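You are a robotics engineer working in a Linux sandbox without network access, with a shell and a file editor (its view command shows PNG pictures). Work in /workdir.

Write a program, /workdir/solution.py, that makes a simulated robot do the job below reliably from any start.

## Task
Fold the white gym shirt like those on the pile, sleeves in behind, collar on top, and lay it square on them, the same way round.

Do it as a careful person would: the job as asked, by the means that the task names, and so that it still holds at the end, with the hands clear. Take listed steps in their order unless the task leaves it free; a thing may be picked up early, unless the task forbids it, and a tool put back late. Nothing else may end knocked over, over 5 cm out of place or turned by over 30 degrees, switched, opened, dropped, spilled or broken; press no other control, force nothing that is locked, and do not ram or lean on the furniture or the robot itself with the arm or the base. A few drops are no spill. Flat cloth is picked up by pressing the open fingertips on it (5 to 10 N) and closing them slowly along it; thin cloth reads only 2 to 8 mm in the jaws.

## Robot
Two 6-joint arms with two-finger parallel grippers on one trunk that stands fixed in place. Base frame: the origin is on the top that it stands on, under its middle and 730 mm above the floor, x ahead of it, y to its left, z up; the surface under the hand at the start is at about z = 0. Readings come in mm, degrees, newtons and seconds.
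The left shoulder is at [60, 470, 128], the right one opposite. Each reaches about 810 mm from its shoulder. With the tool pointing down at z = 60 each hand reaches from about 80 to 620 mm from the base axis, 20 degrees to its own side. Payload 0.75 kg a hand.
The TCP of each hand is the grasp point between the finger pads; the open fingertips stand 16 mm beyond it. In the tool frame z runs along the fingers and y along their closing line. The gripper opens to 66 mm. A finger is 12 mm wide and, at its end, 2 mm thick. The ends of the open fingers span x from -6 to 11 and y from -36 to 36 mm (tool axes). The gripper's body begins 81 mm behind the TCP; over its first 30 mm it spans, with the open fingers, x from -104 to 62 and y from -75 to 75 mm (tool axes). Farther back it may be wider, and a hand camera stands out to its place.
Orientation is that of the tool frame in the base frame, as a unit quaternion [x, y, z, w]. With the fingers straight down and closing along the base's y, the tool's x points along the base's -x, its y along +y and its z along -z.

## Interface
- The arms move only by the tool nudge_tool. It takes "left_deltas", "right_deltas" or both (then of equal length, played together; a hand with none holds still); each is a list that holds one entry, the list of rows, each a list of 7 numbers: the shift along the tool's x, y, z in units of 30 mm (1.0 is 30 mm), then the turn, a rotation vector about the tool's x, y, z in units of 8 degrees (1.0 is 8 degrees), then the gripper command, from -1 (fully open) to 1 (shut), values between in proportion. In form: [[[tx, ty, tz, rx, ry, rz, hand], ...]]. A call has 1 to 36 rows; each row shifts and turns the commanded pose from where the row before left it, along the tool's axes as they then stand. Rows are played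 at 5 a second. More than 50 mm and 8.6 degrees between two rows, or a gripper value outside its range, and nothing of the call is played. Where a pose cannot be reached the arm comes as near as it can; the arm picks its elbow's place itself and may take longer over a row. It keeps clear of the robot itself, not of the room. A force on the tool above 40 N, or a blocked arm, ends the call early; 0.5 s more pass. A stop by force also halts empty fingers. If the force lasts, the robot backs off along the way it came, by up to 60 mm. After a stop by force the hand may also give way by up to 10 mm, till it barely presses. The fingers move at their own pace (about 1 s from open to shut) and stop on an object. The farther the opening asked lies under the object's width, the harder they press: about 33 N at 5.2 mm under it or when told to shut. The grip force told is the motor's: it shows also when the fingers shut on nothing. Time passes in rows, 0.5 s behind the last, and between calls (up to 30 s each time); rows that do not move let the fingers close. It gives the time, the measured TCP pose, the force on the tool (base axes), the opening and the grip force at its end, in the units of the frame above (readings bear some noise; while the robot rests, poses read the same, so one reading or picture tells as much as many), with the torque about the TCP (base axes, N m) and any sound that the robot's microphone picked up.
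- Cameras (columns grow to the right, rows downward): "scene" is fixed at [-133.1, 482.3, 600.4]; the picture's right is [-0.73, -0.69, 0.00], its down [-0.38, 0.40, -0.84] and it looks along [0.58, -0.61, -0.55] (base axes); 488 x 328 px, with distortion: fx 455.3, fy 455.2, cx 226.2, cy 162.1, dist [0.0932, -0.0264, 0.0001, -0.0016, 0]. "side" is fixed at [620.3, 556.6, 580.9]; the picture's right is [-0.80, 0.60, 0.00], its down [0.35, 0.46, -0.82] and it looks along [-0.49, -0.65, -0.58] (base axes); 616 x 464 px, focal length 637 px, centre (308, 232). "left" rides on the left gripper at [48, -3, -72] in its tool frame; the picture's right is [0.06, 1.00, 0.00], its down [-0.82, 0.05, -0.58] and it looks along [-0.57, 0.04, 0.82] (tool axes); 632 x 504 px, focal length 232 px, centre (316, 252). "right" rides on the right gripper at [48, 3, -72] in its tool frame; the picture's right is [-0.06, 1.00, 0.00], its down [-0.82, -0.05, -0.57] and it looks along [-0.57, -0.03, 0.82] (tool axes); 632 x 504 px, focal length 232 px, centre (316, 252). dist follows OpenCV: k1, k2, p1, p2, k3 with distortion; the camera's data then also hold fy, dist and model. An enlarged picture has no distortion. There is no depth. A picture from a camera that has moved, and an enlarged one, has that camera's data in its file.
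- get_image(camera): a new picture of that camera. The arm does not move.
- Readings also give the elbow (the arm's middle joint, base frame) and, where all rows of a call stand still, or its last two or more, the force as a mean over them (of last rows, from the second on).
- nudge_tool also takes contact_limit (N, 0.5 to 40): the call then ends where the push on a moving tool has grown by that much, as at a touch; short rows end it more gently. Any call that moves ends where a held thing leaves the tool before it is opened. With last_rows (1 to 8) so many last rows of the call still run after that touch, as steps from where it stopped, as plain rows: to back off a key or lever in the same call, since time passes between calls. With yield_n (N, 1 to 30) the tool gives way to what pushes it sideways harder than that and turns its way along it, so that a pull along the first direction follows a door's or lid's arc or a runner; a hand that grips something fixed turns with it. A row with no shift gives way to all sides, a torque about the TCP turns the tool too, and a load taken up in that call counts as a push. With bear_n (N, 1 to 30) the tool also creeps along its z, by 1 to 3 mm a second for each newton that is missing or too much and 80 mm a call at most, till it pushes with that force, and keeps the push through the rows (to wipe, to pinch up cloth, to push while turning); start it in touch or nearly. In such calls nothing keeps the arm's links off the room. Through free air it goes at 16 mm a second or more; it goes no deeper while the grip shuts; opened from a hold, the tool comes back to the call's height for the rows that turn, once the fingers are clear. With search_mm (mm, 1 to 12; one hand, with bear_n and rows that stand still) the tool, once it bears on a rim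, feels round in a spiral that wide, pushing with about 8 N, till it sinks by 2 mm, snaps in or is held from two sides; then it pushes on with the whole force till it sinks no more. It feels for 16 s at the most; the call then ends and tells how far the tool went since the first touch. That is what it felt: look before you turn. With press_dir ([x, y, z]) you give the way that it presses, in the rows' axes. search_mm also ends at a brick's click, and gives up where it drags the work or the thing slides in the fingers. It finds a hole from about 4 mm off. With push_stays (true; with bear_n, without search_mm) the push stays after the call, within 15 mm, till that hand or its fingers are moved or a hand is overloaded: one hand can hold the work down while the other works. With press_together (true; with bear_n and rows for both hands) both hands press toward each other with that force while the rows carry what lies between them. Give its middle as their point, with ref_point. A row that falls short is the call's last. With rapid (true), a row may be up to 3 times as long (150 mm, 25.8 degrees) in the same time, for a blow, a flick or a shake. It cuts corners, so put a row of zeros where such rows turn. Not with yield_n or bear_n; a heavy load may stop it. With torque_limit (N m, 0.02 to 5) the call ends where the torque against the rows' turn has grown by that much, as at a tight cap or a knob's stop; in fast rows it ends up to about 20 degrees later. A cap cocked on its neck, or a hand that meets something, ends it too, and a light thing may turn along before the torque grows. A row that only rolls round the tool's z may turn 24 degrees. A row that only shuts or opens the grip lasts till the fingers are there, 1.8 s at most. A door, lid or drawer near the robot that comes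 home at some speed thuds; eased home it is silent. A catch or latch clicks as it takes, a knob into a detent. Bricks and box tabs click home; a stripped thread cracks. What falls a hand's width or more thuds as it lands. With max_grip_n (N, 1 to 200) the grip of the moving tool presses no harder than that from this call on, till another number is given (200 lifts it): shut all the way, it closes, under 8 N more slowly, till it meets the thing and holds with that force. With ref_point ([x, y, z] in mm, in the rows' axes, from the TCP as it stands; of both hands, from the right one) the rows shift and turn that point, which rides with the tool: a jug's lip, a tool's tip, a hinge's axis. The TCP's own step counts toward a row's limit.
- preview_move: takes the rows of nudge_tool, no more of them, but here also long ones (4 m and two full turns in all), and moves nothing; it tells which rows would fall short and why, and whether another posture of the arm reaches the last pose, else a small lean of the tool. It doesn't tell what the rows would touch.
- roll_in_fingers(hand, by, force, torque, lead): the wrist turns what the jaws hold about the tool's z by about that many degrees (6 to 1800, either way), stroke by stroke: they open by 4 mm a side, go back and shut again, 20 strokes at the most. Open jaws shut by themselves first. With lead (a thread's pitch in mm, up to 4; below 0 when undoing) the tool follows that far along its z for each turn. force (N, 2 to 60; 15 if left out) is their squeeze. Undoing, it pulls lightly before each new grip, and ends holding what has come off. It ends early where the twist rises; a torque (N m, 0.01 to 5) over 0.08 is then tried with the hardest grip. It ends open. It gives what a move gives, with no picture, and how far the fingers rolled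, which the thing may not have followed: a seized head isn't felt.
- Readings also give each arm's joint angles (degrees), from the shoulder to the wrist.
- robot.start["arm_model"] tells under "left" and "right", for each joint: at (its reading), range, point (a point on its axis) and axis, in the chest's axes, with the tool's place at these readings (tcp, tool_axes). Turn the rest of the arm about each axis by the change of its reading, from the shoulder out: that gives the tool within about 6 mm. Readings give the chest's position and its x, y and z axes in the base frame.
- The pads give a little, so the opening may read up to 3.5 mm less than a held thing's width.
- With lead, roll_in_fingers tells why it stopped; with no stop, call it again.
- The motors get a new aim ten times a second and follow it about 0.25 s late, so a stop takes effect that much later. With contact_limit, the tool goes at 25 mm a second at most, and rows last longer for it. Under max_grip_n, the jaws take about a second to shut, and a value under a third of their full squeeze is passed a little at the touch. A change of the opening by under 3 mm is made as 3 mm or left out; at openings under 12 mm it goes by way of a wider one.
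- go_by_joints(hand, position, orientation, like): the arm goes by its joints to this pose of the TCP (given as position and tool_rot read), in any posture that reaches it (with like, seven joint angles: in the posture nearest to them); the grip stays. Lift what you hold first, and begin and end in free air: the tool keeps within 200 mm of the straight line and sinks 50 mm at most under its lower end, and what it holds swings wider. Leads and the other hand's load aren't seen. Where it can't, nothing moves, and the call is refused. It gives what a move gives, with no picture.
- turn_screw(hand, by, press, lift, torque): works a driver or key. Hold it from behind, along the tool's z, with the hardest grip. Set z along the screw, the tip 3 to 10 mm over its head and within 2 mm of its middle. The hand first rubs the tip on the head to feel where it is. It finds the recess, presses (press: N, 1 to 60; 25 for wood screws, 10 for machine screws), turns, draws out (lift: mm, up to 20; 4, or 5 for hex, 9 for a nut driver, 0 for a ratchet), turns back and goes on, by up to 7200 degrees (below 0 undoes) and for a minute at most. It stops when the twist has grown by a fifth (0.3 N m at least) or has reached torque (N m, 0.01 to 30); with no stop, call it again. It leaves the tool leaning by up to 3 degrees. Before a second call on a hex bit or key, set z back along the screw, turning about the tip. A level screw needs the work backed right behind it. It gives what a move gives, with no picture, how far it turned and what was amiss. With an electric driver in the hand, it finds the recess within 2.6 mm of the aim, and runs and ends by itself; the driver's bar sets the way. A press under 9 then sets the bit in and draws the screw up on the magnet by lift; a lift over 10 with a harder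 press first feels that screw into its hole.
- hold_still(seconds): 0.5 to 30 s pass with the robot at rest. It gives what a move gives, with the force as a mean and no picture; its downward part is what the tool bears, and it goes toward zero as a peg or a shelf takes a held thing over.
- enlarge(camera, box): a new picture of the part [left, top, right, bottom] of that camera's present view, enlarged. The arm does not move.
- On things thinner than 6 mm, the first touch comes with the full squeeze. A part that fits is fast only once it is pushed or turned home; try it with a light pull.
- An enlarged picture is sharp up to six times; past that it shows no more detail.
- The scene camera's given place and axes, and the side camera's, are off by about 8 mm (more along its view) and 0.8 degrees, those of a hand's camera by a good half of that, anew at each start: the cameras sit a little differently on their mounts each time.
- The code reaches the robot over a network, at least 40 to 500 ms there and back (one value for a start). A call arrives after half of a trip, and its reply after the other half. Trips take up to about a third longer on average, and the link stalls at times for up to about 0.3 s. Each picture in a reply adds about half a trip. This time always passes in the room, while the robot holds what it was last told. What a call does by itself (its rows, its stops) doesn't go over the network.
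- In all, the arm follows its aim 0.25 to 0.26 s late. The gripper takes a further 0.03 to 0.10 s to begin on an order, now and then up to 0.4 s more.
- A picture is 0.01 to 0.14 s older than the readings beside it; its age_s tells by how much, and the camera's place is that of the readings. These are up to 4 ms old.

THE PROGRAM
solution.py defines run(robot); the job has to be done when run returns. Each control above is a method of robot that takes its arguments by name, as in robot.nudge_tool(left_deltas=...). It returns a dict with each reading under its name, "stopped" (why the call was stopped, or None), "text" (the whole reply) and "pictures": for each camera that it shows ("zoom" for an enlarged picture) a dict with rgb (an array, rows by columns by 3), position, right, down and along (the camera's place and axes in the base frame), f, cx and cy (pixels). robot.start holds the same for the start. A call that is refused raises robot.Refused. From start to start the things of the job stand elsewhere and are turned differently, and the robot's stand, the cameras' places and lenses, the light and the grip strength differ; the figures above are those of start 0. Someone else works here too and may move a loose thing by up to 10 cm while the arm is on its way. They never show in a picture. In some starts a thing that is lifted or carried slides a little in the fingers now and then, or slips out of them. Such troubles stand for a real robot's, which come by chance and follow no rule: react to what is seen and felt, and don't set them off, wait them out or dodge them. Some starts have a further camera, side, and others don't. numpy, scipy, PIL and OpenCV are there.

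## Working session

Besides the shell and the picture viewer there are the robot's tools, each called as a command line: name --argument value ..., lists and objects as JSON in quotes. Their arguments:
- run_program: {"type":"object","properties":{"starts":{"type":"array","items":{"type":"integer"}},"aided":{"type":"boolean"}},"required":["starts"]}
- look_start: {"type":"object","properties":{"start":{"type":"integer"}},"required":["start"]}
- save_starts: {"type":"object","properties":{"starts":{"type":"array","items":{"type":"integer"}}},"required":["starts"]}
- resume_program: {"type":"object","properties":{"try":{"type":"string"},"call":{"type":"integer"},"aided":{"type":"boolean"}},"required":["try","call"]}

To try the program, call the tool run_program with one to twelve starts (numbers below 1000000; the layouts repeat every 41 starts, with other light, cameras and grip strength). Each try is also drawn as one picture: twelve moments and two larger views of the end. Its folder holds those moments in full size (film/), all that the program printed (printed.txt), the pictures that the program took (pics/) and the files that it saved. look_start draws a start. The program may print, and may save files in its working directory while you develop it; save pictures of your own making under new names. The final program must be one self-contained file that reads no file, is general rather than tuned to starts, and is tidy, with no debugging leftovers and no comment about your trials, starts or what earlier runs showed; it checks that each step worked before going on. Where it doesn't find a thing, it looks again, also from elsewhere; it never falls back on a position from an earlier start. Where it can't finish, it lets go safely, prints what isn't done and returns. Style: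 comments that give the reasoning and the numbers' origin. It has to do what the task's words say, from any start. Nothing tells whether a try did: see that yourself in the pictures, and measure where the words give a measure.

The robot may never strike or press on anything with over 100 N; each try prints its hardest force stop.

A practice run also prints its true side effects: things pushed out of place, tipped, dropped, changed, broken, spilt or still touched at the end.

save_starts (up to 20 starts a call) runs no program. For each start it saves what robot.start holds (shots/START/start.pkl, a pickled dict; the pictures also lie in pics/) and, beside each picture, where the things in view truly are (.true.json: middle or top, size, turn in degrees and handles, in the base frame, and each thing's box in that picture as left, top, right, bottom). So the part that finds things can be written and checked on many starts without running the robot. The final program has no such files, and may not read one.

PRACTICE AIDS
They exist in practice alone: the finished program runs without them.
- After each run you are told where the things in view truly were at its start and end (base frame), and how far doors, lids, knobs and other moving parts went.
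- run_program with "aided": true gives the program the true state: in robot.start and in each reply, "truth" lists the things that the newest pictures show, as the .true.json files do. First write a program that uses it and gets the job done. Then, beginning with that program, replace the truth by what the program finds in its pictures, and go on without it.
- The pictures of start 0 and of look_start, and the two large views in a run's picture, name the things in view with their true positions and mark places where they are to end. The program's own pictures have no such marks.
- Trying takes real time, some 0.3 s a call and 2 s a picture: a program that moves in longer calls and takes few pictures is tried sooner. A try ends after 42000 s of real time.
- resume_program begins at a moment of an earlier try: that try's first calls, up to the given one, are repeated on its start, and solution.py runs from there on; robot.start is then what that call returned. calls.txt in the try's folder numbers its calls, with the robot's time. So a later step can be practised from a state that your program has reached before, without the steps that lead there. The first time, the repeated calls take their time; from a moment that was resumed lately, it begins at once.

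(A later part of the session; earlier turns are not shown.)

View /workdir/v/show.png

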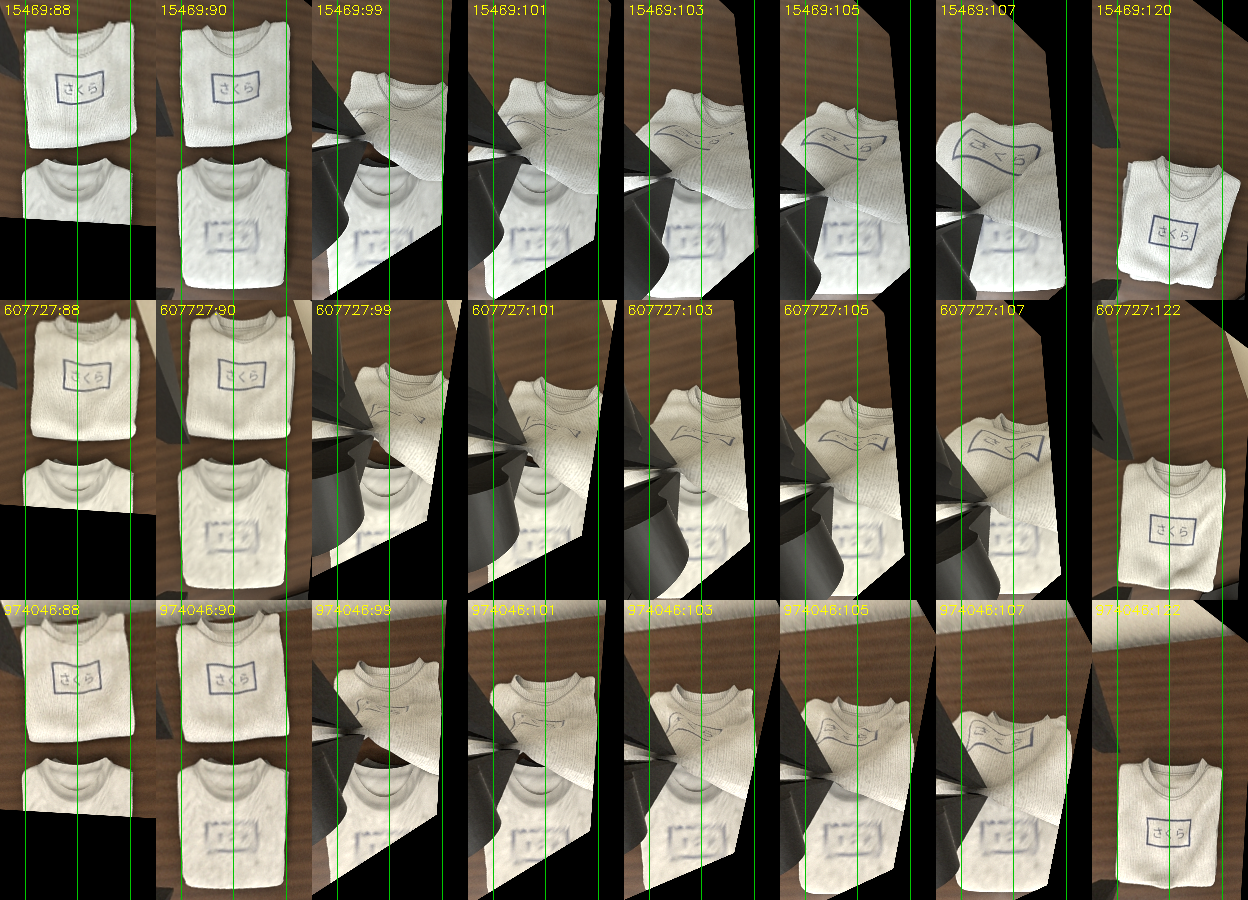

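```bash
cd /workdir && wc -l p*.py && cat p4_job.py | sed -n 1,330p
```

```text
  310 p1_core.py
  363 p2_vision.py
  196 p3_plan.py
  710 p4_job.py
   27 pk.py
   24 pk2.py
   18 pl.py
   21 pv.py
 1669 total


# ---------------------------------------------------------------- the job

# Fingertips, yaw and lean for the first pictures: they cover the table from several sides, and
# move every joint enough to tell its error.
SURVEY = [{"left": ((230, 260, 330), -30, 12), "right": ((250, -320, 330), 0, 0)},
          {"left": ((380, 330, 280), -90, 10), "right": ((330, -230, 320), -80, 0)},
          {"left": ((320, 300, 320), 50, 5), "right": ((300, -350, 300), 60, 8)},
          {"left": ((400, 330, 250), -20, 10), "right": ((230, -130, 330), 30, 15)},
          {"left": ((190, 350, 220), -60, 0), "right": ((380, -60, 200), 90, 12)},
          {"left": ((330, 170, 170), -10, 5), "right": ((260, -140, 190), 30, 10)}]
REST = {"left": ((300, 330, 220), -30, 10), "right": ((300, -330, 260), 30, 5)}

HOVER = 10.0        # pressing begins this far over the cloth, which covers the arm's errors
PRESS_ROWS = 5      # at 16 mm/s, or 3 mm a row, the hand closes that gap and bears within these rows
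PINCH_N = 7.0       # the middle of the 5 to 10 N at which cloth is picked up
HELD = 0.7          # cloth reads 2 mm or more in the jaws, less under a pull; empty jaws read 0
# Per attempt at a pinch: how much further out the outer finger starts, and the least that the jaws
# must then read. A mere edge, under 2 mm, may pull out, so it only does as the last resort.
ATTEMPTS = ((0.0, 2.0), (6.0, 2.0), (12.0, 1.5))

# A side is turned over in a full arc, the fingers rolling with it so that the pinched bit lies flat.
SIDE_ARC = Arc(jaws=42.0, dip=4.0, skew=20.0, rise=0.9, rows=12, roll=35.0, low=14.0, spread=0.0, sweep=0.0)
# The upper half goes over in a flatter arc, which keeps the sleeves from falling out. The hands
# part to hold the collar taut, and swing toward the side whose sleeve lies on top.
COLLAR_ARC = Arc(jaws=40.0, dip=3.0, skew=11.0, rise=0.58, rows=14, roll=0.0, low=24.0, spread=22.0, sweep=5.0)
COLLAR_BITE = 28.0

GAP = 30.0          # between the pile and the folded shirt before it is drawn on: room for a finger
BITE = 24.0         # the inner finger stands this far inside the fold, so that both halves are caught
# The pinched end goes over the pile this high, for its corners hang up to 65 mm, and cloth that is
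# bent sharply round the pile's rim drags the pile along.
PULL_Z = 108.0
LEG = 30.0          # after each such way the pile is checked
SLACK = 0.6         # the way that the hanging end needs to lie down straight, per mm of its height
STEER = 0.5         # degrees that the pinch is turned per mm that the collar trails aside
BACK = 14.0         # the hand goes back this far as it sets down, which lays the pinched bit flat
SQUARE = 25.0       # how near to the pile's edges the shirt has to lie


def open_hand(tip, yaw, lean):
    return np.array(tip, float), tool(yaw, lean), OPEN


class Job:
    """What is known of the shirt and the pile, and the steps of the work."""

    def __init__(self, robot):
        self.robot, self.rig = robot, Rig(robot)
        self.arms = self.rig.arms
        self.table = self.views = None
        self.pose = self.half = None            # of the shirt: where it lies, and half its open outline
        self.sides, self.end = [None, None], (0.0, 0.0)     # its folds, as folded_outline takes them
        self.package = None                     # its length and width once it is folded in half
        self.pile = self.size = None            # pose, length and width of the pile's top shirt
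        self.pile_seen = None                   # the last view of its bare top, and its pose then
        self.drawn = 0.0                        # how far the pile has been drawn toward the robot
        self.looked_twice = False

    @property
    def radius(self):
        """Of the shirt's edges: half its thickness, which grows with each fold."""
        return 12.0 if self.package is not None else CLOTH_Z + 2.5 * sum(side is not None for side in self.sides)

    def persist(self, step, *args):
        """Does a step, beginning it again where the shirt was moved meanwhile or slipped from a hand."""
        for attempts_left in range(4, -1, -1):
            try:
                return step(*args)
            except Again as again:
                print('AGAIN', again)  # DEV
                if not attempts_left:
                    raise Trouble(again) from None

    # ------------------------------------------------------------ looking

    def snap(self, hands):
        return [View(self.robot.get_image(camera=h)["pictures"][h], self.arms[h]) for h in hands]

    def survey(self):
        """Finds the table, the shirt and the pile; failing that, it looks again from other sides."""
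        for swing in (0, 20, -20):
            views = []
            for stop in SURVEY:
                self.rig.travel({h: open_hand(tip, yaw + swing, lean) for h, (tip, yaw, lean) in stop.items()})
                views += self.snap(HANDS)
            shirt = survey_shirt(views)
            if shirt is not None:
                self.pose, self.half = shirt
                self.table = Table(views, [arm.shoulder for arm in self.arms.values()])
                pile = find_pile(views, self.half, self.arms["right"].shoulder[:2], 600,
                                 without=self.covered() | ~self.table.top)
                if pile is not None:
                    self.size = pile[1]
                    self.set_pile(pile[0])
                    print('survey', self.pose, self.pile, self.size, 'far', self.table.far)  # DEV
                    return
            for arm in self.arms.values():
                arm.errors = np.zeros(12)
        raise Trouble("the open shirt and the pile are not both seen")

    def outline(self):
        if self.package is not None:
            return pile_outline(self.half, *self.package)
        return folded_outline(self.half, self.sides, self.end)

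    def covered(self):
        """The cells of the plan that the shirt takes up."""
        return ndimage.binary_dilation(plan_mask(place(self.pose, self.outline())), iterations=2)

    def middle(self):
        outline = self.outline()
        return place(self.pose, (outline.min(0) + outline.max(0)) / 2)

    def measure(self, loose):
        """Fits the shirt's pose and folds to the views; the folds named in loose may be well off.

        Returns whether edges bear out more than half of the outline in view."""
        def give(fold):
            return [20.0 if fold in loose else 3.0] * 2

        if self.package is not None:
            values, borne = fit_outline(self.views, lambda p: place(p, pile_outline(self.half, *p[3:])),
                                        np.r_[self.pose, self.package], np.r_[30.0, 30, 10, give("half")],
                                        self.radius, (25, 16, 10, 8, 7), self.radius)
            print('measure', self.pose, self.package, '->', values, 'borne %.2f' % borne)  # DEV
            if borne > 0.5:
                self.pose, self.package = values[:3], values[3:]
            return borne > 0.5

        def unpack(p):
            return [None if side is None else p[5 + 2 * k:][:2] for k, side in enumerate(self.sides)], p[3:5]

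        guess = np.concatenate([self.pose, self.end] + [(0, 0) if side is None else side for side in self.sides])
        values, borne = fit_outline(self.views, lambda p: place(p, folded_outline(self.half, *unpack(p))), guess,
                                    np.r_[30.0, 30, 10, give("hem"), give(0), give(1)],
                                    self.radius, (25, 16, 10, 7, 6), self.radius)
        print('measure', guess, '->', values, 'borne %.2f' % borne)  # DEV
        if borne > 0.5:
            self.pose, (self.sides, self.end) = values[:3], unpack(values)
        return borne > 0.5

    def look(self, first=None, loose=(), hands=HANDS, yaw=None):
        """Finds the shirt anew: where it should be, else round about, else from other sides."""
        self.views = []
        for swing in (0, 25, -25):
            self.rig.travel({h: view_step(self.arms[h], self.middle(), swing * (1 if h == "right" else -1), yaw)
                             for h in hands}, first=first)
            first = None
            self.views += self.snap(hands)
            if self.measure(loose):
                return
            expected = self.pose
            self.pose, _ = search(self.views, self.outline(), self.radius, self.pose[2] + np.arange(-40, 41, 5),
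                                  self.middle(), MOVED, self.table.height > 0)
            if self.measure(loose):
                return
            self.pose = expected
        raise Trouble("the shirt does not lie as it should")

    def offsets(self, points, radius):
        """How far points of the shirt lie from where they are taken to be, each seen by the hand over it.

        More than the 20 mm that the arms' errors explain means that the shirt has been moved: it is
        then found anew. If that does not settle it, the view from afar is trusted."""
        shifts = {}
        for hand, point in points.items():
            spot = place(self.pose, point)
            pose, borne = fit_outline(self.snap([hand]), lambda p: place(p, self.outline()), self.pose,
                                      np.array([10.0, 10, 1]), self.radius, (12, 8, 5, 4), self.radius, (spot, radius))
            print('   hover', hand, place(pose, point) - spot, '%.2f' % borne)  # DEV
            if borne > 0.5 and np.linalg.norm(place(pose, point) - spot) < 20:
                shifts[hand] = place(pose, point) - spot
        self.looked_twice = len(shifts) < len(points) and not self.looked_twice
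        if self.looked_twice:
            self.look(hands=list(points))
            raise Again("the shirt does not stay where it is seen")
        return {hand: shifts.get(hand, np.zeros(2)) for hand in points}

    def over_pile(self):
        """From here the right hand's camera looks straight down on the pile."""
        steps = [open_hand(at_height(self.pile[:2] + 10 * heading(yaw), 290), yaw, -5)
                 for yaw in self.pile[2] + np.array([90, -90])]
        return min(steps, key=lambda step: strain(self.arms["right"], self.table, [step]))

    def look_at_pile(self):
        """Finds the pile anew, for it may have been moved meanwhile."""
        views = []
        for step in [self.over_pile()] + [view_step(self.arms["right"], self.pile[:2], swing) for swing in (25, -25)]:
            self.rig.travel({"right": step})
            views += self.snap(["right"])
            found = find_pile(views, self.half, self.pile, MOVED, self.size, self.covered())
            if found is not None:
                print('pile', self.pile, '->', found[0])  # DEV
                self.set_pile(found[0])
                self.pile_seen = (views[0], self.pile)
                return
        raise Trouble("the pile is no longer seen")

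    def set_pile(self, pose):
        self.pile = pose
        self.table.set_pile(place(pose, pile_outline(self.half, *self.size)))

    def overhang(self, view, side, z, most, percentile=50):
        """How far white on the level z reaches past a side of the pile, or None where no edge is seen.

        The sides count from the collar's end round to the left."""
        frame = (*self.pile[:2], self.pile[2] + 90 * side)
        points = unplace(frame, view.edge_points(z)[0])
        out = unplace(frame, view.edge_points(z, rays=view.rays + view.outward)[0]) - points
        past = points[:, 0] - self.size[side % 2] / 2
        facing = ((out[:, 0] > abs(out[:, 1])) & (past > -60) & (past < most)
                  & (abs(points[:, 1]) < self.size[1 - side % 2] / 2 - 10))
        if percentile > 50: print('overhang', side, facing.sum(), np.percentile(past[facing], (10, 50, 90)) if facing.any() else '')  # DEV
        return float(np.percentile(past[facing], percentile)) if facing.sum() > 10 else None

    # ------------------------------------------------------------ handling

    def press(self, steps, force):
        """Sets the fingertips down on the steps, from a little above, till they bear with this force."""
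        self.rig.play({h: line(self.rig.step(h), backed(step, HOVER), 3) for h, step in steps.items()})
        # Friction may leave a hand well above that, and thick cloth has to be pressed flat first.
        gap = max(self.arms[h].pose[0][2] - step[0][2] for h, step in steps.items())
        rows = PRESS_ROWS + int((max(gap - HOVER, 0) + self.radius) / 3)
        for _ in range(4):
            self.rig.play({h: [self.rig.step(h)] * rows for h in steps}, bear_n=force)
            if all(self.arms[h].pose[0][2] < step[0][2] + 5 for h, step in steps.items()):
                return

    def stroke(self, tracks, force):
        """Presses the fingertips on the first step of each track and draws them along it; returns the way up."""
        self.press({h: track[0] for h, track in tracks.items()}, force)
        self.rig.play({h: [(at_height(tip, self.arms[h].pose[0][2]), axes, opening) for tip, axes, opening in track[1:]]
                       for h, track in tracks.items()}, bear_n=force)
        return {h: line(self.rig.step(h), backed(self.rig.step(h), 70), 2) for h in tracks}

    def drag(self, path, contacts, opening, force, yaw=None):
        """Slides the shirt along a path under fingertips that press on it, then looks at it.

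        Two hands part by 14 mm on the way, so that the cloth between them stays taut."""
        middle = np.mean(list(contacts.values()), axis=0)
        tracks = {h: drag_track(self.arms[h], path, spot, 7 * (spot - middle) / (np.linalg.norm(spot - middle) + 1e-6),
                                self.radius, opening) for h, spot in contacts.items()}
        self.rig.travel({h: backed(track[0], ABOVE) for h, track in tracks.items()})
        self.offsets(contacts, 180)
        up = self.stroke(tracks, force)
        self.pose = path[-1]
        self.look(up, hands=list(contacts), yaw=yaw)

    def slide(self, turn, needs, best, aside):
        """Takes the shirt, flat on the table, to where the next fold is in reach.

        The hands press near the points in best, at most aside from the shirt's middle line."""
        for _ in range(2):
            outline = self.outline()
            goal = plan_spot(self.table, outline, self.pose, turn, needs)
            if goal is None:
                return
            # Layers roll under the fingertips: a turn falls short by 0.5 % for each mm of the edges' radius.
            over = goal[2] + 0.005 * self.radius * wrap(goal[2] - self.pose[2])
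            middle = unplace(self.pose, self.middle())
            goal = np.array([*place((*place(goal, middle), over), -middle), over])
            path = plan_path(self.table, outline, self.pose, goal)
            spots = np.array([spot for spot in product(np.arange(35, 450, 10.0), np.arange(-aside, aside + 1, 10.0))
                              if cv2.pointPolygonTest(outline.astype(np.float32), spot, True) > 28])
            contacts = {h: plan_contact(self.arms[h], path, best[h], spots) for h in HANDS}
            print('slide', self.pose, '->', goal, contacts, len(path))  # DEV
            self.drag(path, contacts, 20.0, 5.0)

    def nip(self, steps, outward, least):
        """Presses the open fingers on the steps and shuts them; returns the hands that caught too little.

        The inner finger stands still while the outer one sweeps the edge up to it, for a finger
        that moved on the cloth would pull the whole shirt along."""
        self.press(steps, PINCH_N)
        tracks = {}
        for hand in steps:
            tip, axes, opening = self.rig.step(hand)
            shut = (tip - across(axes, outward) * opening / 2 * (1, 1, -1), axes, 0.0)
            tracks[hand] = line(self.rig.step(hand), shut, 4) + [shut] * 2
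        self.rig.play(tracks, bear_n=PINCH_N)
        print('PINCH', {h: self.arms[h].width for h in steps})  # DEV
        missed = [h for h in steps if self.arms[h].width < least]
        if missed:
            self.rig.play(self.release(missed))
        return missed

    def pinch(self, grips, axes, outward, jaws, correct=(1, 1), floor=0.0):
        """Pinches up the cloth just outside the grips (points of the shirt, which lies on the level floor).

        correct tells whether a last look from close by corrects the aim along the jaws' way and across it."""
        hands, shifts, frame = list(grips), None, (0, 0, outward)
        for further, least in ATTEMPTS:
            steps = {}
            for h in hands:
                out = across(axes[h], outward) * (jaws + further) / 2
                spot = place(self.pose, grips[h]) + out[:2] - heading(outward) * further / 2
                z = floor + max(self.radius - abs(out[2]), abs(out[2]))
                steps[h] = (at_height(spot, z), axes[h], jaws + further)
            self.rig.travel({h: backed(steps[h], ABOVE) for h in hands}, height=floor + (30 if further else 80))
            if any(correct):
                shifts = shifts or self.offsets(grips, 100)
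                for h in hands:
                    steps[h][0][:2] += place(frame, unplace(frame, shifts[h]) * correct)
            # A thin bite of the folded shirt holds its outermost layer alone, which furls when it is pulled.
            hands = self.nip(steps, outward, least + (0.0 if self.package is None else 0.6))
            if not hands:
                return
        self.look(self.release(grips), hands=list(grips))
        raise Slipped("the cloth cannot be pinched")

    def release(self, hands, opening=26.0):
        """Tracks that open the jaws and draw the fingers out from the cloth."""
        tracks = {}
        for hand in hands:
            opened = (*self.rig.step(hand)[:2], opening)
            tracks[hand] = [opened] + line(opened, backed(opened, 55), 3)
        return tracks

    def fold(self, grips, landings, way, arc, correct=(1, 1)):
        """Turns an edge over, from the grips to the landings; returns the tracks that let go of it.

        way is the bearing, on the shirt, from the fold to that edge."""
        outward = self.pose[2] + way

        def track(hand, hold, shares):
            return fold_track(self.arms[hand], place(self.pose, grips[hand]), place(self.pose, landings[hand]), hold,
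                              outward, arc, shares)
```

```bash
cd /workdir && sed -n 330,710p p4_job.py
```

```text
        holds = plan_hands({h: self.arms[h] for h in grips}, self.table, outward, arc, track)
        tracks = {h: track(h, holds[h], np.linspace(0, 1, arc.rows + 1)) for h in grips}
        for h, t in tracks.items(): print('fold', h, t[0][0], t[-1][0], 'yaw %.0f lean %.0f roll %.0f +%.0f' % (wrap(bearing(-t[0][1][:2, 0]) - outward), np.degrees(np.arccos(-t[0][1][2, 2])), *holds[h][1:]), 'slack %.0f head %.0f' % (min(self.arms[h].slack(*s[:2]) for s in t), min(self.table.headroom(*s[:2]) for s in t)))  # DEV
        self.pinch(grips, {h: steps[0][1] for h, steps in tracks.items()}, outward, arc.jaws, correct)
        # The last two steps have a call of their own, so that the hands land without lag.
        ran = self.rig.play({h: steps[1:-2] for h, steps in tracks.items()})
        reached = int(np.argmin([sum(np.linalg.norm(tracks[h][k][0] - self.arms[h].pose[0]) for h in grips)
                                 for k in range(arc.rows + 1)]))
        empty = [h for h in grips if self.arms[h].width < HELD]
        if empty and (ran or reached < 0.6 * arc.rows):
            # A corner that was never lifted, or slips before the top of the arc, stays on its own
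            # side, so the other is laid back too.
            self.rig.play({h: [backed(step, 40 if h in empty else 8) for step in steps[reached::-1]]
                           for h, steps in tracks.items()})
            self.look(self.release(grips))
            raise Slipped("the cloth slips from the fingers")
        self.rig.play({h: steps[min(reached + 1, arc.rows - 1):] for h, steps in tracks.items()})
        return self.release(grips)

    # ------------------------------------------------------------ folding

    def side_grips(self, k, corners=None):
        """Points inside the sleeve's tip and the hem's corner, such that the outer finger stands just off the cloth."""
        corners = corners or {"left": self.half[CUFF_HIGH], "right": self.half[HEM]}
        inward = {"left": (-11, 6 - SIDE_ARC.jaws), "right": (18, 8 - SIDE_ARC.jaws)}
        return {h: (corner + inward[h]) * (1, (1, -1)[k]) for h, corner in corners.items()}

    def crease(self, k):
        """How far from the middle, at hem and shoulder, a side is to be folded to give the pile's width.

        The hem is aimed 5 mm narrower, for it springs open that far. There the second side makes up for
        half of what the first is off; at the shoulder it does not, so that the collar stays in the middle."""
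        wanted, other = self.size[1] / 2 + np.array([-3.0, 2.0]), self.sides[1 - k]
        return wanted if other is None else wanted + (wanted - other) * (0.5, 0)

    def turn_in(self, k, grips, correct):
        """Folds points of one side over its crease."""
        sign, crease, top = (1, -1)[k], self.crease(k), self.half[NAPE, 0]
        # Wherever a corner is taken up, it belongs at the mirror image of its place in the flat shirt.
        # The sleeve lands 20 mm short of that, for its long flap rounds and pulls at the crease.
        flat = self.side_grips(k)
        landings = {h: (u, sign * (2 * np.interp(u, (0, top), crease) + (20 if h == "left" else 0)) - flat[h][1])
                    for h, (u, _) in grips.items()}
        up = self.fold(grips, landings, sign * 90, SIDE_ARC, correct)
        self.sides[k] = crease
        self.look(up, [k])

    def fold_side(self, k):
        """Folds the left (0) or right (1) side of the shirt, which lies face down, onto its back.

        For that the shirt lies across the robot's front, the collar to the left."""
        needs = [(self.side_grips(j)[h], self.arms[h].shoulder, 240, 550)
                 for j in (0, 1) for h in HANDS if self.sides[j] is None]
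        self.slide(90, needs, {"left": (self.half[NAPE, 0] - 60, 135), "right": (35, -10)}, 200)
        with suppress(Slipped):     # the corners then lie elsewhere, and tuck_in seeks them
            self.turn_in(k, self.side_grips(k), (1, 1))

    def strays(self, k):
        """For each hand the outermost corner that the views show outside a side's crease, in its half of the shirt."""
        sign, top = (1, -1)[k], self.half[NAPE, 0]
        cloth, table = votes(self.views, CLOTH_Z)
        white = ndimage.binary_opening((cloth > 0.5) & (table < 0.5) & (self.table.height == 0), np.ones((3, 3)))
        # Glare on the wood is white too, but does not hang together with the shirt.
        white = ndimage.binary_propagation(white & self.covered(), mask=white)
        points = unplace(self.pose, PLAN_POINTS[white]) * (1, sign)
        u, v = points.T
        # Seen at a slant, the crease itself hides up to 30 mm of the table behind it.
        outside = ((v > np.interp(u, (0, top), self.crease(k)) + 30) & (v < self.half[CUFF_HIGH, 1] + 30)
                   & (u > -20) & (u < top))
        corners = {}
        for hand, part, way in (("left", u > 0.55 * top, (0.2, 1)), ("right", u < 0.3 * top, (-0.6, 1))):
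            found = points[outside & part]
            print('stray', hand, len(found) * CELL ** 2)  # DEV
            if len(found) * CELL ** 2 > 400:
                corners[hand] = found[np.argmax(found @ way)]
        return corners

    def tuck_in(self, k):
        """Checks that all of a side has gone over, and folds in what has not."""
        corners = self.strays(k)
        if corners:
            spots = {h: place(self.pose, grip) for h, grip in self.side_grips(k, corners).items()}
            self.rig.travel({h: view_step(self.arms[h], spot, height=170.0) for h, spot in spots.items()})
            self.views += self.snap(spots)
            corners = self.strays(k)
        if corners:
            print('tuck', corners)  # DEV
            self.turn_in(k, self.side_grips(k, corners), (0, 0))
            raise Again("a part of the side stays outside its crease")
        if self.sides[k] is None:
            self.sides[k] = self.crease(k)
            self.look(loose=[k])

    def shoulder_grips(self):
        """Points behind each shoulder's seam, 16 mm inside the crease, where body and sleeve are caught together.

        On narrow shoulders they lie further out, for the two grippers' bodies need 150 mm between them."""
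        grips = {}
        for hand, k, sign in (("right", 0, 1), ("left", 1, -1)):
            v = np.clip(75, self.sides[k][1] - 16, self.sides[k][1] - 11)
            seam = np.interp(v, self.half[[NECK, SHOULDER], 1], self.half[[NECK, SHOULDER], 0])
            grips[hand] = np.array([seam - COLLAR_BITE, sign * v])
        return grips

    def fold_collar(self):
        """Folds the upper half over the lower, which turns the chest up and the collar away from the robot."""
        top = self.half[COLLAR_TIP, 0]
        # The hands aim this far past the hem: the lower half is drawn along as the upper lands, and
        # the collar is to end a little beyond the hem so that it hides it.
        beyond_hem = 52.0
        needs = []
        for hand, grip in self.shoulder_grips().items():
            shoulder = self.arms[hand].shoulder
            needs += [((top - grip[0] - beyond_hem, grip[1]), shoulder, 240, 620), (grip, shoulder, 240, 490),
                      ((top, grip[1]), np.zeros(2), 170, np.inf)]
        self.slide(180, needs, {"left": (top - 45, 0), "right": (60, 0)}, 0)
        grips, tip = self.shoulder_grips(), np.mean(self.end) - beyond_hem
        # The middle between the shoulders is brought over the middle of the hem. Rounded creases are
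        # seen to a few mm only, so 0.7 of the offset between the two is taken for real.
        at_hem, at_shoulders = (self.sides[0] - self.sides[1]) / 2
        landings = {h: (tip + top - u, v + 0.7 * (at_hem - at_shoulders)) for h, (u, v) in grips.items()}
        up = self.fold(grips, landings, 0, COLLAR_ARC)
        middle = (tip + 15 + self.size[0] / 2, at_hem)
        self.pose = np.array([*place(self.pose, middle), wrap(self.pose[2] + 180)])
        self.package = self.size + (5, 10)
        self.look(up, ["half"])

    def smooth(self):
        """Strokes the chest outward from both sides of the collar, and checks the folded shirt's size."""
        tracks = {}
        for hand, sign in (("left", 1), ("right", -1)):
            spots = place(self.pose, [(50, sign * v) for v in range(52, 85, 8)])
            tracks[hand] = [(at_height(spot, self.radius), tool(self.pose[2] - sign * 90, 32), 45.0) for spot in spots]
        self.rig.travel({h: backed(track[0], 45) for h, track in tracks.items()}, height=50)
        self.look(self.stroke(tracks, 3.0), ["half"])
        # The pile's size is that of its outline, some 8 mm less than the shirts' own.
        if np.abs(self.package - self.size - 8).max() > 1.5 * SQUARE:
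            raise Trouble("it has come out at {:.0f} x {:.0f} mm".format(*self.package))

    # ------------------------------------------------------------ laying on the pile

    def beyond_pile(self):
        """The pose, in line with the pile, from which the folded shirt is drawn onto it."""
        return np.array([*place(self.pile, ((self.size[0] + self.package[0]) / 2 + GAP, 0)), self.pile[2]])

    def shove(self, start, end):
        """Pushes the pile along its length with the open fingertips, which slide on the table.

        start and end give the u of the edge they meet. Returns False if there is no room for that."""
        arm, way = self.arms["right"], np.sign(end - start)
        for lean, flip in product((20, 10), (1, -1)):
            axes = tool(self.pile[2] + 90 - 90 * way * flip, lean * flip)
            # The fingers come down well clear of the edge, and touch it with their sides, 6 mm from their middle.
            marks = np.linspace(start - way * 34, end - way * 6, int(abs(end - start) / 12) + 4)
            track = [(at_height(place(self.pile, (u, 0)), 0), axes, OPEN) for u in marks]
            above = (track[0][0] + 45 * UP, axes, OPEN)
            route = self.rig.route("right", self.rig.step("right"), above, 130)
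            if strain(arm, self.table, track) < 2 and self.rig.allows("right", route[1:] + [track[0], track[-1]]):
                print('shove', start, end, lean, flip)  # DEV
                self.rig.travel({"right": above}, height=130)
                self.stroke({"right": track}, 2.0)
                away = (at_height(place(self.pile, (end - way * 20, 0)), 70), axes, OPEN)
                self.rig.play({"right": line(self.rig.step("right"), away, 3)})
                return True
        print('no shove')  # DEV
        return False

    def make_room(self):
        """Draws the pile nearer if the shirt would not fit between it and the wall."""
        lack = (place(self.beyond_pile(), self.outline())[:, 0].max() - self.table.far) / heading(self.pile[2])[0]
        print('lack', lack)  # DEV
        before = self.pile
        if lack > 3 and self.shove(self.size[0] / 2 + 10, self.size[0] / 2 - lack + 3):
            self.look_at_pile()
            self.drawn -= unplace(before, self.pile[:2])[0]

    def line_up(self):
        """Slides the folded shirt to the collar's end of the pile, in line with it."""
        for _ in range(4):
            self.look_at_pile()
            self.make_room()
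            goal = self.beyond_pile()
            if self.table.room(goal[:2]) < self.package[1] / 4:
                raise Trouble("there is no room at the pile's collar end to draw it on from")
            off, skew = goal[:2] - self.pose[:2], wrap(goal[2] - self.pose[2])
            print('beside', unplace((0, 0, goal[2]), -off), -skew)  # DEV
            along, aside = unplace((0, 0, goal[2]), off)
            # Drawn by one end, the shirt trails into line, which takes up what is left within these limits.
            if -25 < along < 10 and abs(aside) < 14 and abs(skew) < 6:
                return
            # The fingertips creep on the cloth, so they go a little further than the shirt is to.
            goal += (*off * 0.04, np.clip(skew, -3, 3))
            path = plan_path(self.table, self.outline(), self.pose, goal)
            spot = plan_contact(self.arms["right"], path, (-10, 0), np.c_[np.arange(-60, 0, 10.0), np.zeros(6)])
            self.drag(path, {"right": spot}, 58.0, 4.0, self.pile[2])

    def take_end(self, on_pile):
        """Pinches the middle of the folded end with the right hand, the only one that reaches the pile."""
        self.pinch({"right": np.array([BITE - self.package[0] / 2, 3.0])}, {"right": tool(self.pose[2] + 90)},
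                   self.pose[2] + 180, BITE + 12, (0, 0) if on_pile else (1, 0), PILE_RIM if on_pile else 0.0)

    def has_room(self, step):
        """Whether the right hand can go to a step and draw back from it, clear of the post and the arm's foot."""
        return strain(self.arms["right"], self.table, [step]) < 2 and self.rig.allows("right", [step, backed(step, 45)])

    def follow_pile(self, shift):
        """Notes that the pile has come this far toward the robot, if that is more than a view's own error."""
        if shift > 6:
            self.drawn += shift
            self.set_pile(np.array([*place(self.pile, (-shift, 0)), self.pile[2]]))
        return shift > 6

    def trail(self, view, u):
        """How far to the left the collar of the trailing shirt is set to land, with the hand at u; None if unseen."""
        guess = np.array([*place(self.pile, (u + self.package[0] / 2 - 45, 0)), self.pile[2]])
        collar = (self.package[0] / 2 - 20, 0)
        pose, borne = fit_outline([view], lambda p: place(p, self.outline()), guess, np.array([30.0, 30, 10]),
                                  6.0, (25, 16, 10, 6, 5), 6.0, (place(guess, collar), 110))
        print('   trail %.0f %.0f %.1f' % (unplace(self.pile, place(pose, collar))[1], wrap(pose[2] - self.pile[2]), borne))  # DEV
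        # Each degree that the tail is turned takes it about a mm further aside on its way up.
        return unplace(self.pile, place(pose, collar))[1] + wrap(pose[2] - self.pile[2]) + 6 if borne > 0.6 else None

    def draw_on(self):
        """Draws the pinched end over the pile to its near end, so that the shirt trails flat behind it."""
        arm = self.arms["right"]
        (start, aside), skew = unplace(self.pile, arm.pose[0][:2]), wrap(self.pose[2] - self.pile[2])
        twist, trails, height = 0.0, [], PULL_Z

        def over(u, z, tilt):
            """The hand comes into line with the pile by degrees; its fingers trail by tilt."""
            left = np.interp(start - u, (25, 145), (1, 0))
            turn = self.pile[2] + left * skew + twist
            return at_height(place(self.pile, (u, 6 + left * (aside - 6))), z), tipped(tool(turn + 90), turn, tilt), 0.0

        def pull(u, z, tilt):
            """Goes at 28 mm a row at most, too slowly to billow the cloth; returns whether it is still held."""
            here, there = self.rig.step("right"), over(u, z, tilt)
            self.rig.play({"right": line(here, there, int(np.linalg.norm(there[0] - here[0]) / 28) + 1)})
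            return arm.width >= HELD

        def nearest():
            """Where the hand ends: 17 mm nearer than its bite belongs, for the pinch holds cloth back.

            Close to the arm's own foot it has to lean away from that, or else stop short."""
            for tilt, short in [(0, 0)] + [(-12, short) for short in range(0, 41, 8)]:
                end = BITE - 17 - self.package[0] / 2 + short
                if self.has_room(over(end - 6, 58, tilt)):
                    break
            print('nearest', end, tilt, short)  # DEV
            return end, tilt

        # The first lift has a call of its own, which takes up the slack left from pressing.
        u = start - 12
        if not pull(u, 85, 8):
            return
        end, tilt = nearest()
        for _ in range(12):
            # The last of the way is left for coming down, which takes up the slack of the raised end.
            ahead = u - end - SLACK * (height - PILE_TOP - 2 * self.radius)
            if ahead < 8:
                break
            u -= ahead / max(round(ahead / LEG), 1)
            if not pull(u, height, np.interp(u - end, (15, 75), (tilt, 18))):
                return
            view = self.snap(["right"])[0]
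            if 50 < u < start - 45:
                trails += [v for v in [self.trail(view, u)] if v is not None]
                twist = np.clip(-STEER * sum(trails) / max(len(trails), 1), -12, 12)
            shift = top_shift(*self.pile_seen, view, self.pile, u - 20)
            print('leg %.0f z %.0f tw %.0f given %.1f' % (u, arm.pose[0][2], twist, shift))  # DEV
            if self.follow_pile(shift):
                u, height = u + shift, min(height + 20, PULL_Z + 40)
                end, tilt = nearest()
        self.report('pull')  # DEV
        if pull(end, PILE_TOP + 20, tilt):
            pull(end + BACK, PILE_TOP + self.radius, tilt)

    def wipe_off(self):
        """A track that opens the jaws and leaves over the folded end, which strokes the pinched-up lip flat.

        It rises slowly, so that the inner finger only brushes. Where the wrist has no room, the fingers
        swing on without it; that dips the inner one by a quarter of a mm per degree, which is made good."""
        tip, axes, _ = self.rig.step("right")
        for swing in (0, 0.3, 0.6):     # degrees per mm
            track = [(tip - at_height(out * heading(self.pile[2]), -up - swing * out / 4),
                      tipped(axes, self.pile[2], -swing * out), 30.0)
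                     for out, up in ((0, 0), (9, 2), (18, 4), (27, 6), (36, 14))]
            if self.has_room(track[-1]):
                break
        while len(track) > 1 and not self.has_room(track[-1]):
            track.pop()
        print('wipe', len(track), swing)  # DEV
        return {"right": track + line(track[-1], backed(track[-1], 45), 2)}

    def shortfall(self):
        """Looks from above how far the shirt's collar still hangs over the pile's end."""
        short = 0.0
        self.views = self.snap(["right"])
        # The shirt was let go at the pile's near end, so white well beyond that is the pile itself.
        beyond_end = self.overhang(self.views[0], 2, PILE_RIM, 150) or 0.0
        if beyond_end > 20:
            self.follow_pile(beyond_end)
        for _ in range(2):      # the farther the edge hangs over, the lower it lies
            z = np.interp(short, (10, 70), (PILE_TOP + self.radius, self.radius))
            short = self.overhang(self.views[0], 0, z, self.package[0] + GAP, 90) or 0.0
        return short

    def lay(self):
        """Lays the folded shirt on the pile; where it slips or falls short, it is taken up again."""
        self.rig.travel({"left": open_hand(*REST["left"]), "right": self.over_pile()})
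        self.line_up()
        self.report('beside')  # DEV
        for attempt in range(3):
            self.take_end(on_pile=attempt > 0)
            self.draw_on()
            let_go, held = self.arms["right"].pose[0][:2], self.arms["right"].width >= HELD
            up = self.wipe_off() if held else self.release(["right"])
            if unplace(self.pile, let_go)[0] > self.size[0] / 2 - 10:
                self.look(up, hands=["right"], yaw=self.pile[2])
                raise Again("the shirt slips from the fingers")
            self.rig.travel({"right": self.over_pile()}, 140, up)
            short = self.shortfall()
            print('short', short)  # DEV
            self.report('laid')  # DEV
            if short < SQUARE - 5:
                return
            # White does not show on white, so the folded end is taken to lie where the hand left it.
            # If it slipped, the collar tells; hanging down the pile's side takes up to 14 mm of the length.
            near_end = (unplace(self.pile, let_go)[0] - BACK if held else
                        self.size[0] / 2 + short - self.package[0] + np.interp(short, (10, 70), (0, 14)))
            self.pose = np.array([*place(self.pile, (near_end + self.package[0] / 2, 0)), self.pile[2]])

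    def finish(self):
        """Pushes the pile back if it has come far out of place, and checks it all from above."""
        if self.drawn > 30 and self.shove(-self.size[0] / 2, self.drawn - self.size[0] / 2):
            self.rig.travel({"right": self.over_pile()}, height=140)
            self.views = self.snap(["right"])
            # The pile is taken to have gone as far as its near end is seen to have.
            back = -(self.overhang(self.views[0], 2, PILE_TOP, 70) or -self.drawn)
            self.set_pile(np.array([*place(self.pile, (back, 0)), self.pile[2]]))
        seen = [self.overhang(self.views[0], side, PILE_TOP + self.radius, 150, 90) for side in range(4)]
        seen = [past for past in seen if past is not None]
        if len(seen) < 3:
            raise Trouble("its edges are not seen")
        if max(seen) > SQUARE:
            raise Trouble(f"it reaches {max(seen):.0f} mm past an edge of the pile")
        # A chest that lies flat shows its print as the pile's top shirt did; a crumpled one blurs it.
        alike = likeness((*self.pile_seen, PILE_TOP), (self.views[0], self.pile, PILE_TOP + 2 * self.radius))
        print('alike %.2f' % alike)  # DEV
        if alike < 0.45:
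            raise Trouble("its chest does not lie flat like those on the pile")

    def let_go(self):
        """Sets down what the hands still hold, and takes them clear."""
        holding = [h for h, arm in self.arms.items() if arm.opening == 0]
        if holding:
            self.press({h: (at_height(self.rig.step(h)[0], self.table.height[cell_of(self.rig.step(h)[0])] + 20),
                            *self.rig.step(h)[1:]) for h in holding}, 2.0)
            self.rig.play(self.release(holding))
        self.rig.travel({h: open_hand(*REST[h]) for h in HANDS}, height=140)


def run(robot):
    job = Job(robot)
    robot.job = job  # DEV
    steps = [("finding the shirt and the pile", job.survey),
             ("folding the first side", job.fold_side, 1), ("folding the first side", job.tuck_in, 1),
             ("folding the second side", job.fold_side, 0), ("folding the second side", job.tuck_in, 0),
             ("finding the pile again", job.look_at_pile),
             ("folding the shirt in half", job.fold_collar), ("smoothing the shirt", job.smooth),
             ("laying the shirt on the pile", job.lay), ("leaving it square on the pile", job.finish)]
    for name, *step in steps:
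        try:
            job.persist(*step)
        except (Trouble, robot.Refused) as trouble:
            print(f"Not done: {name}, and what follows it: {trouble}")
            with suppress(Trouble, robot.Refused):
                job.let_go()
            return
    print("The shirt lies folded on the pile.")
```

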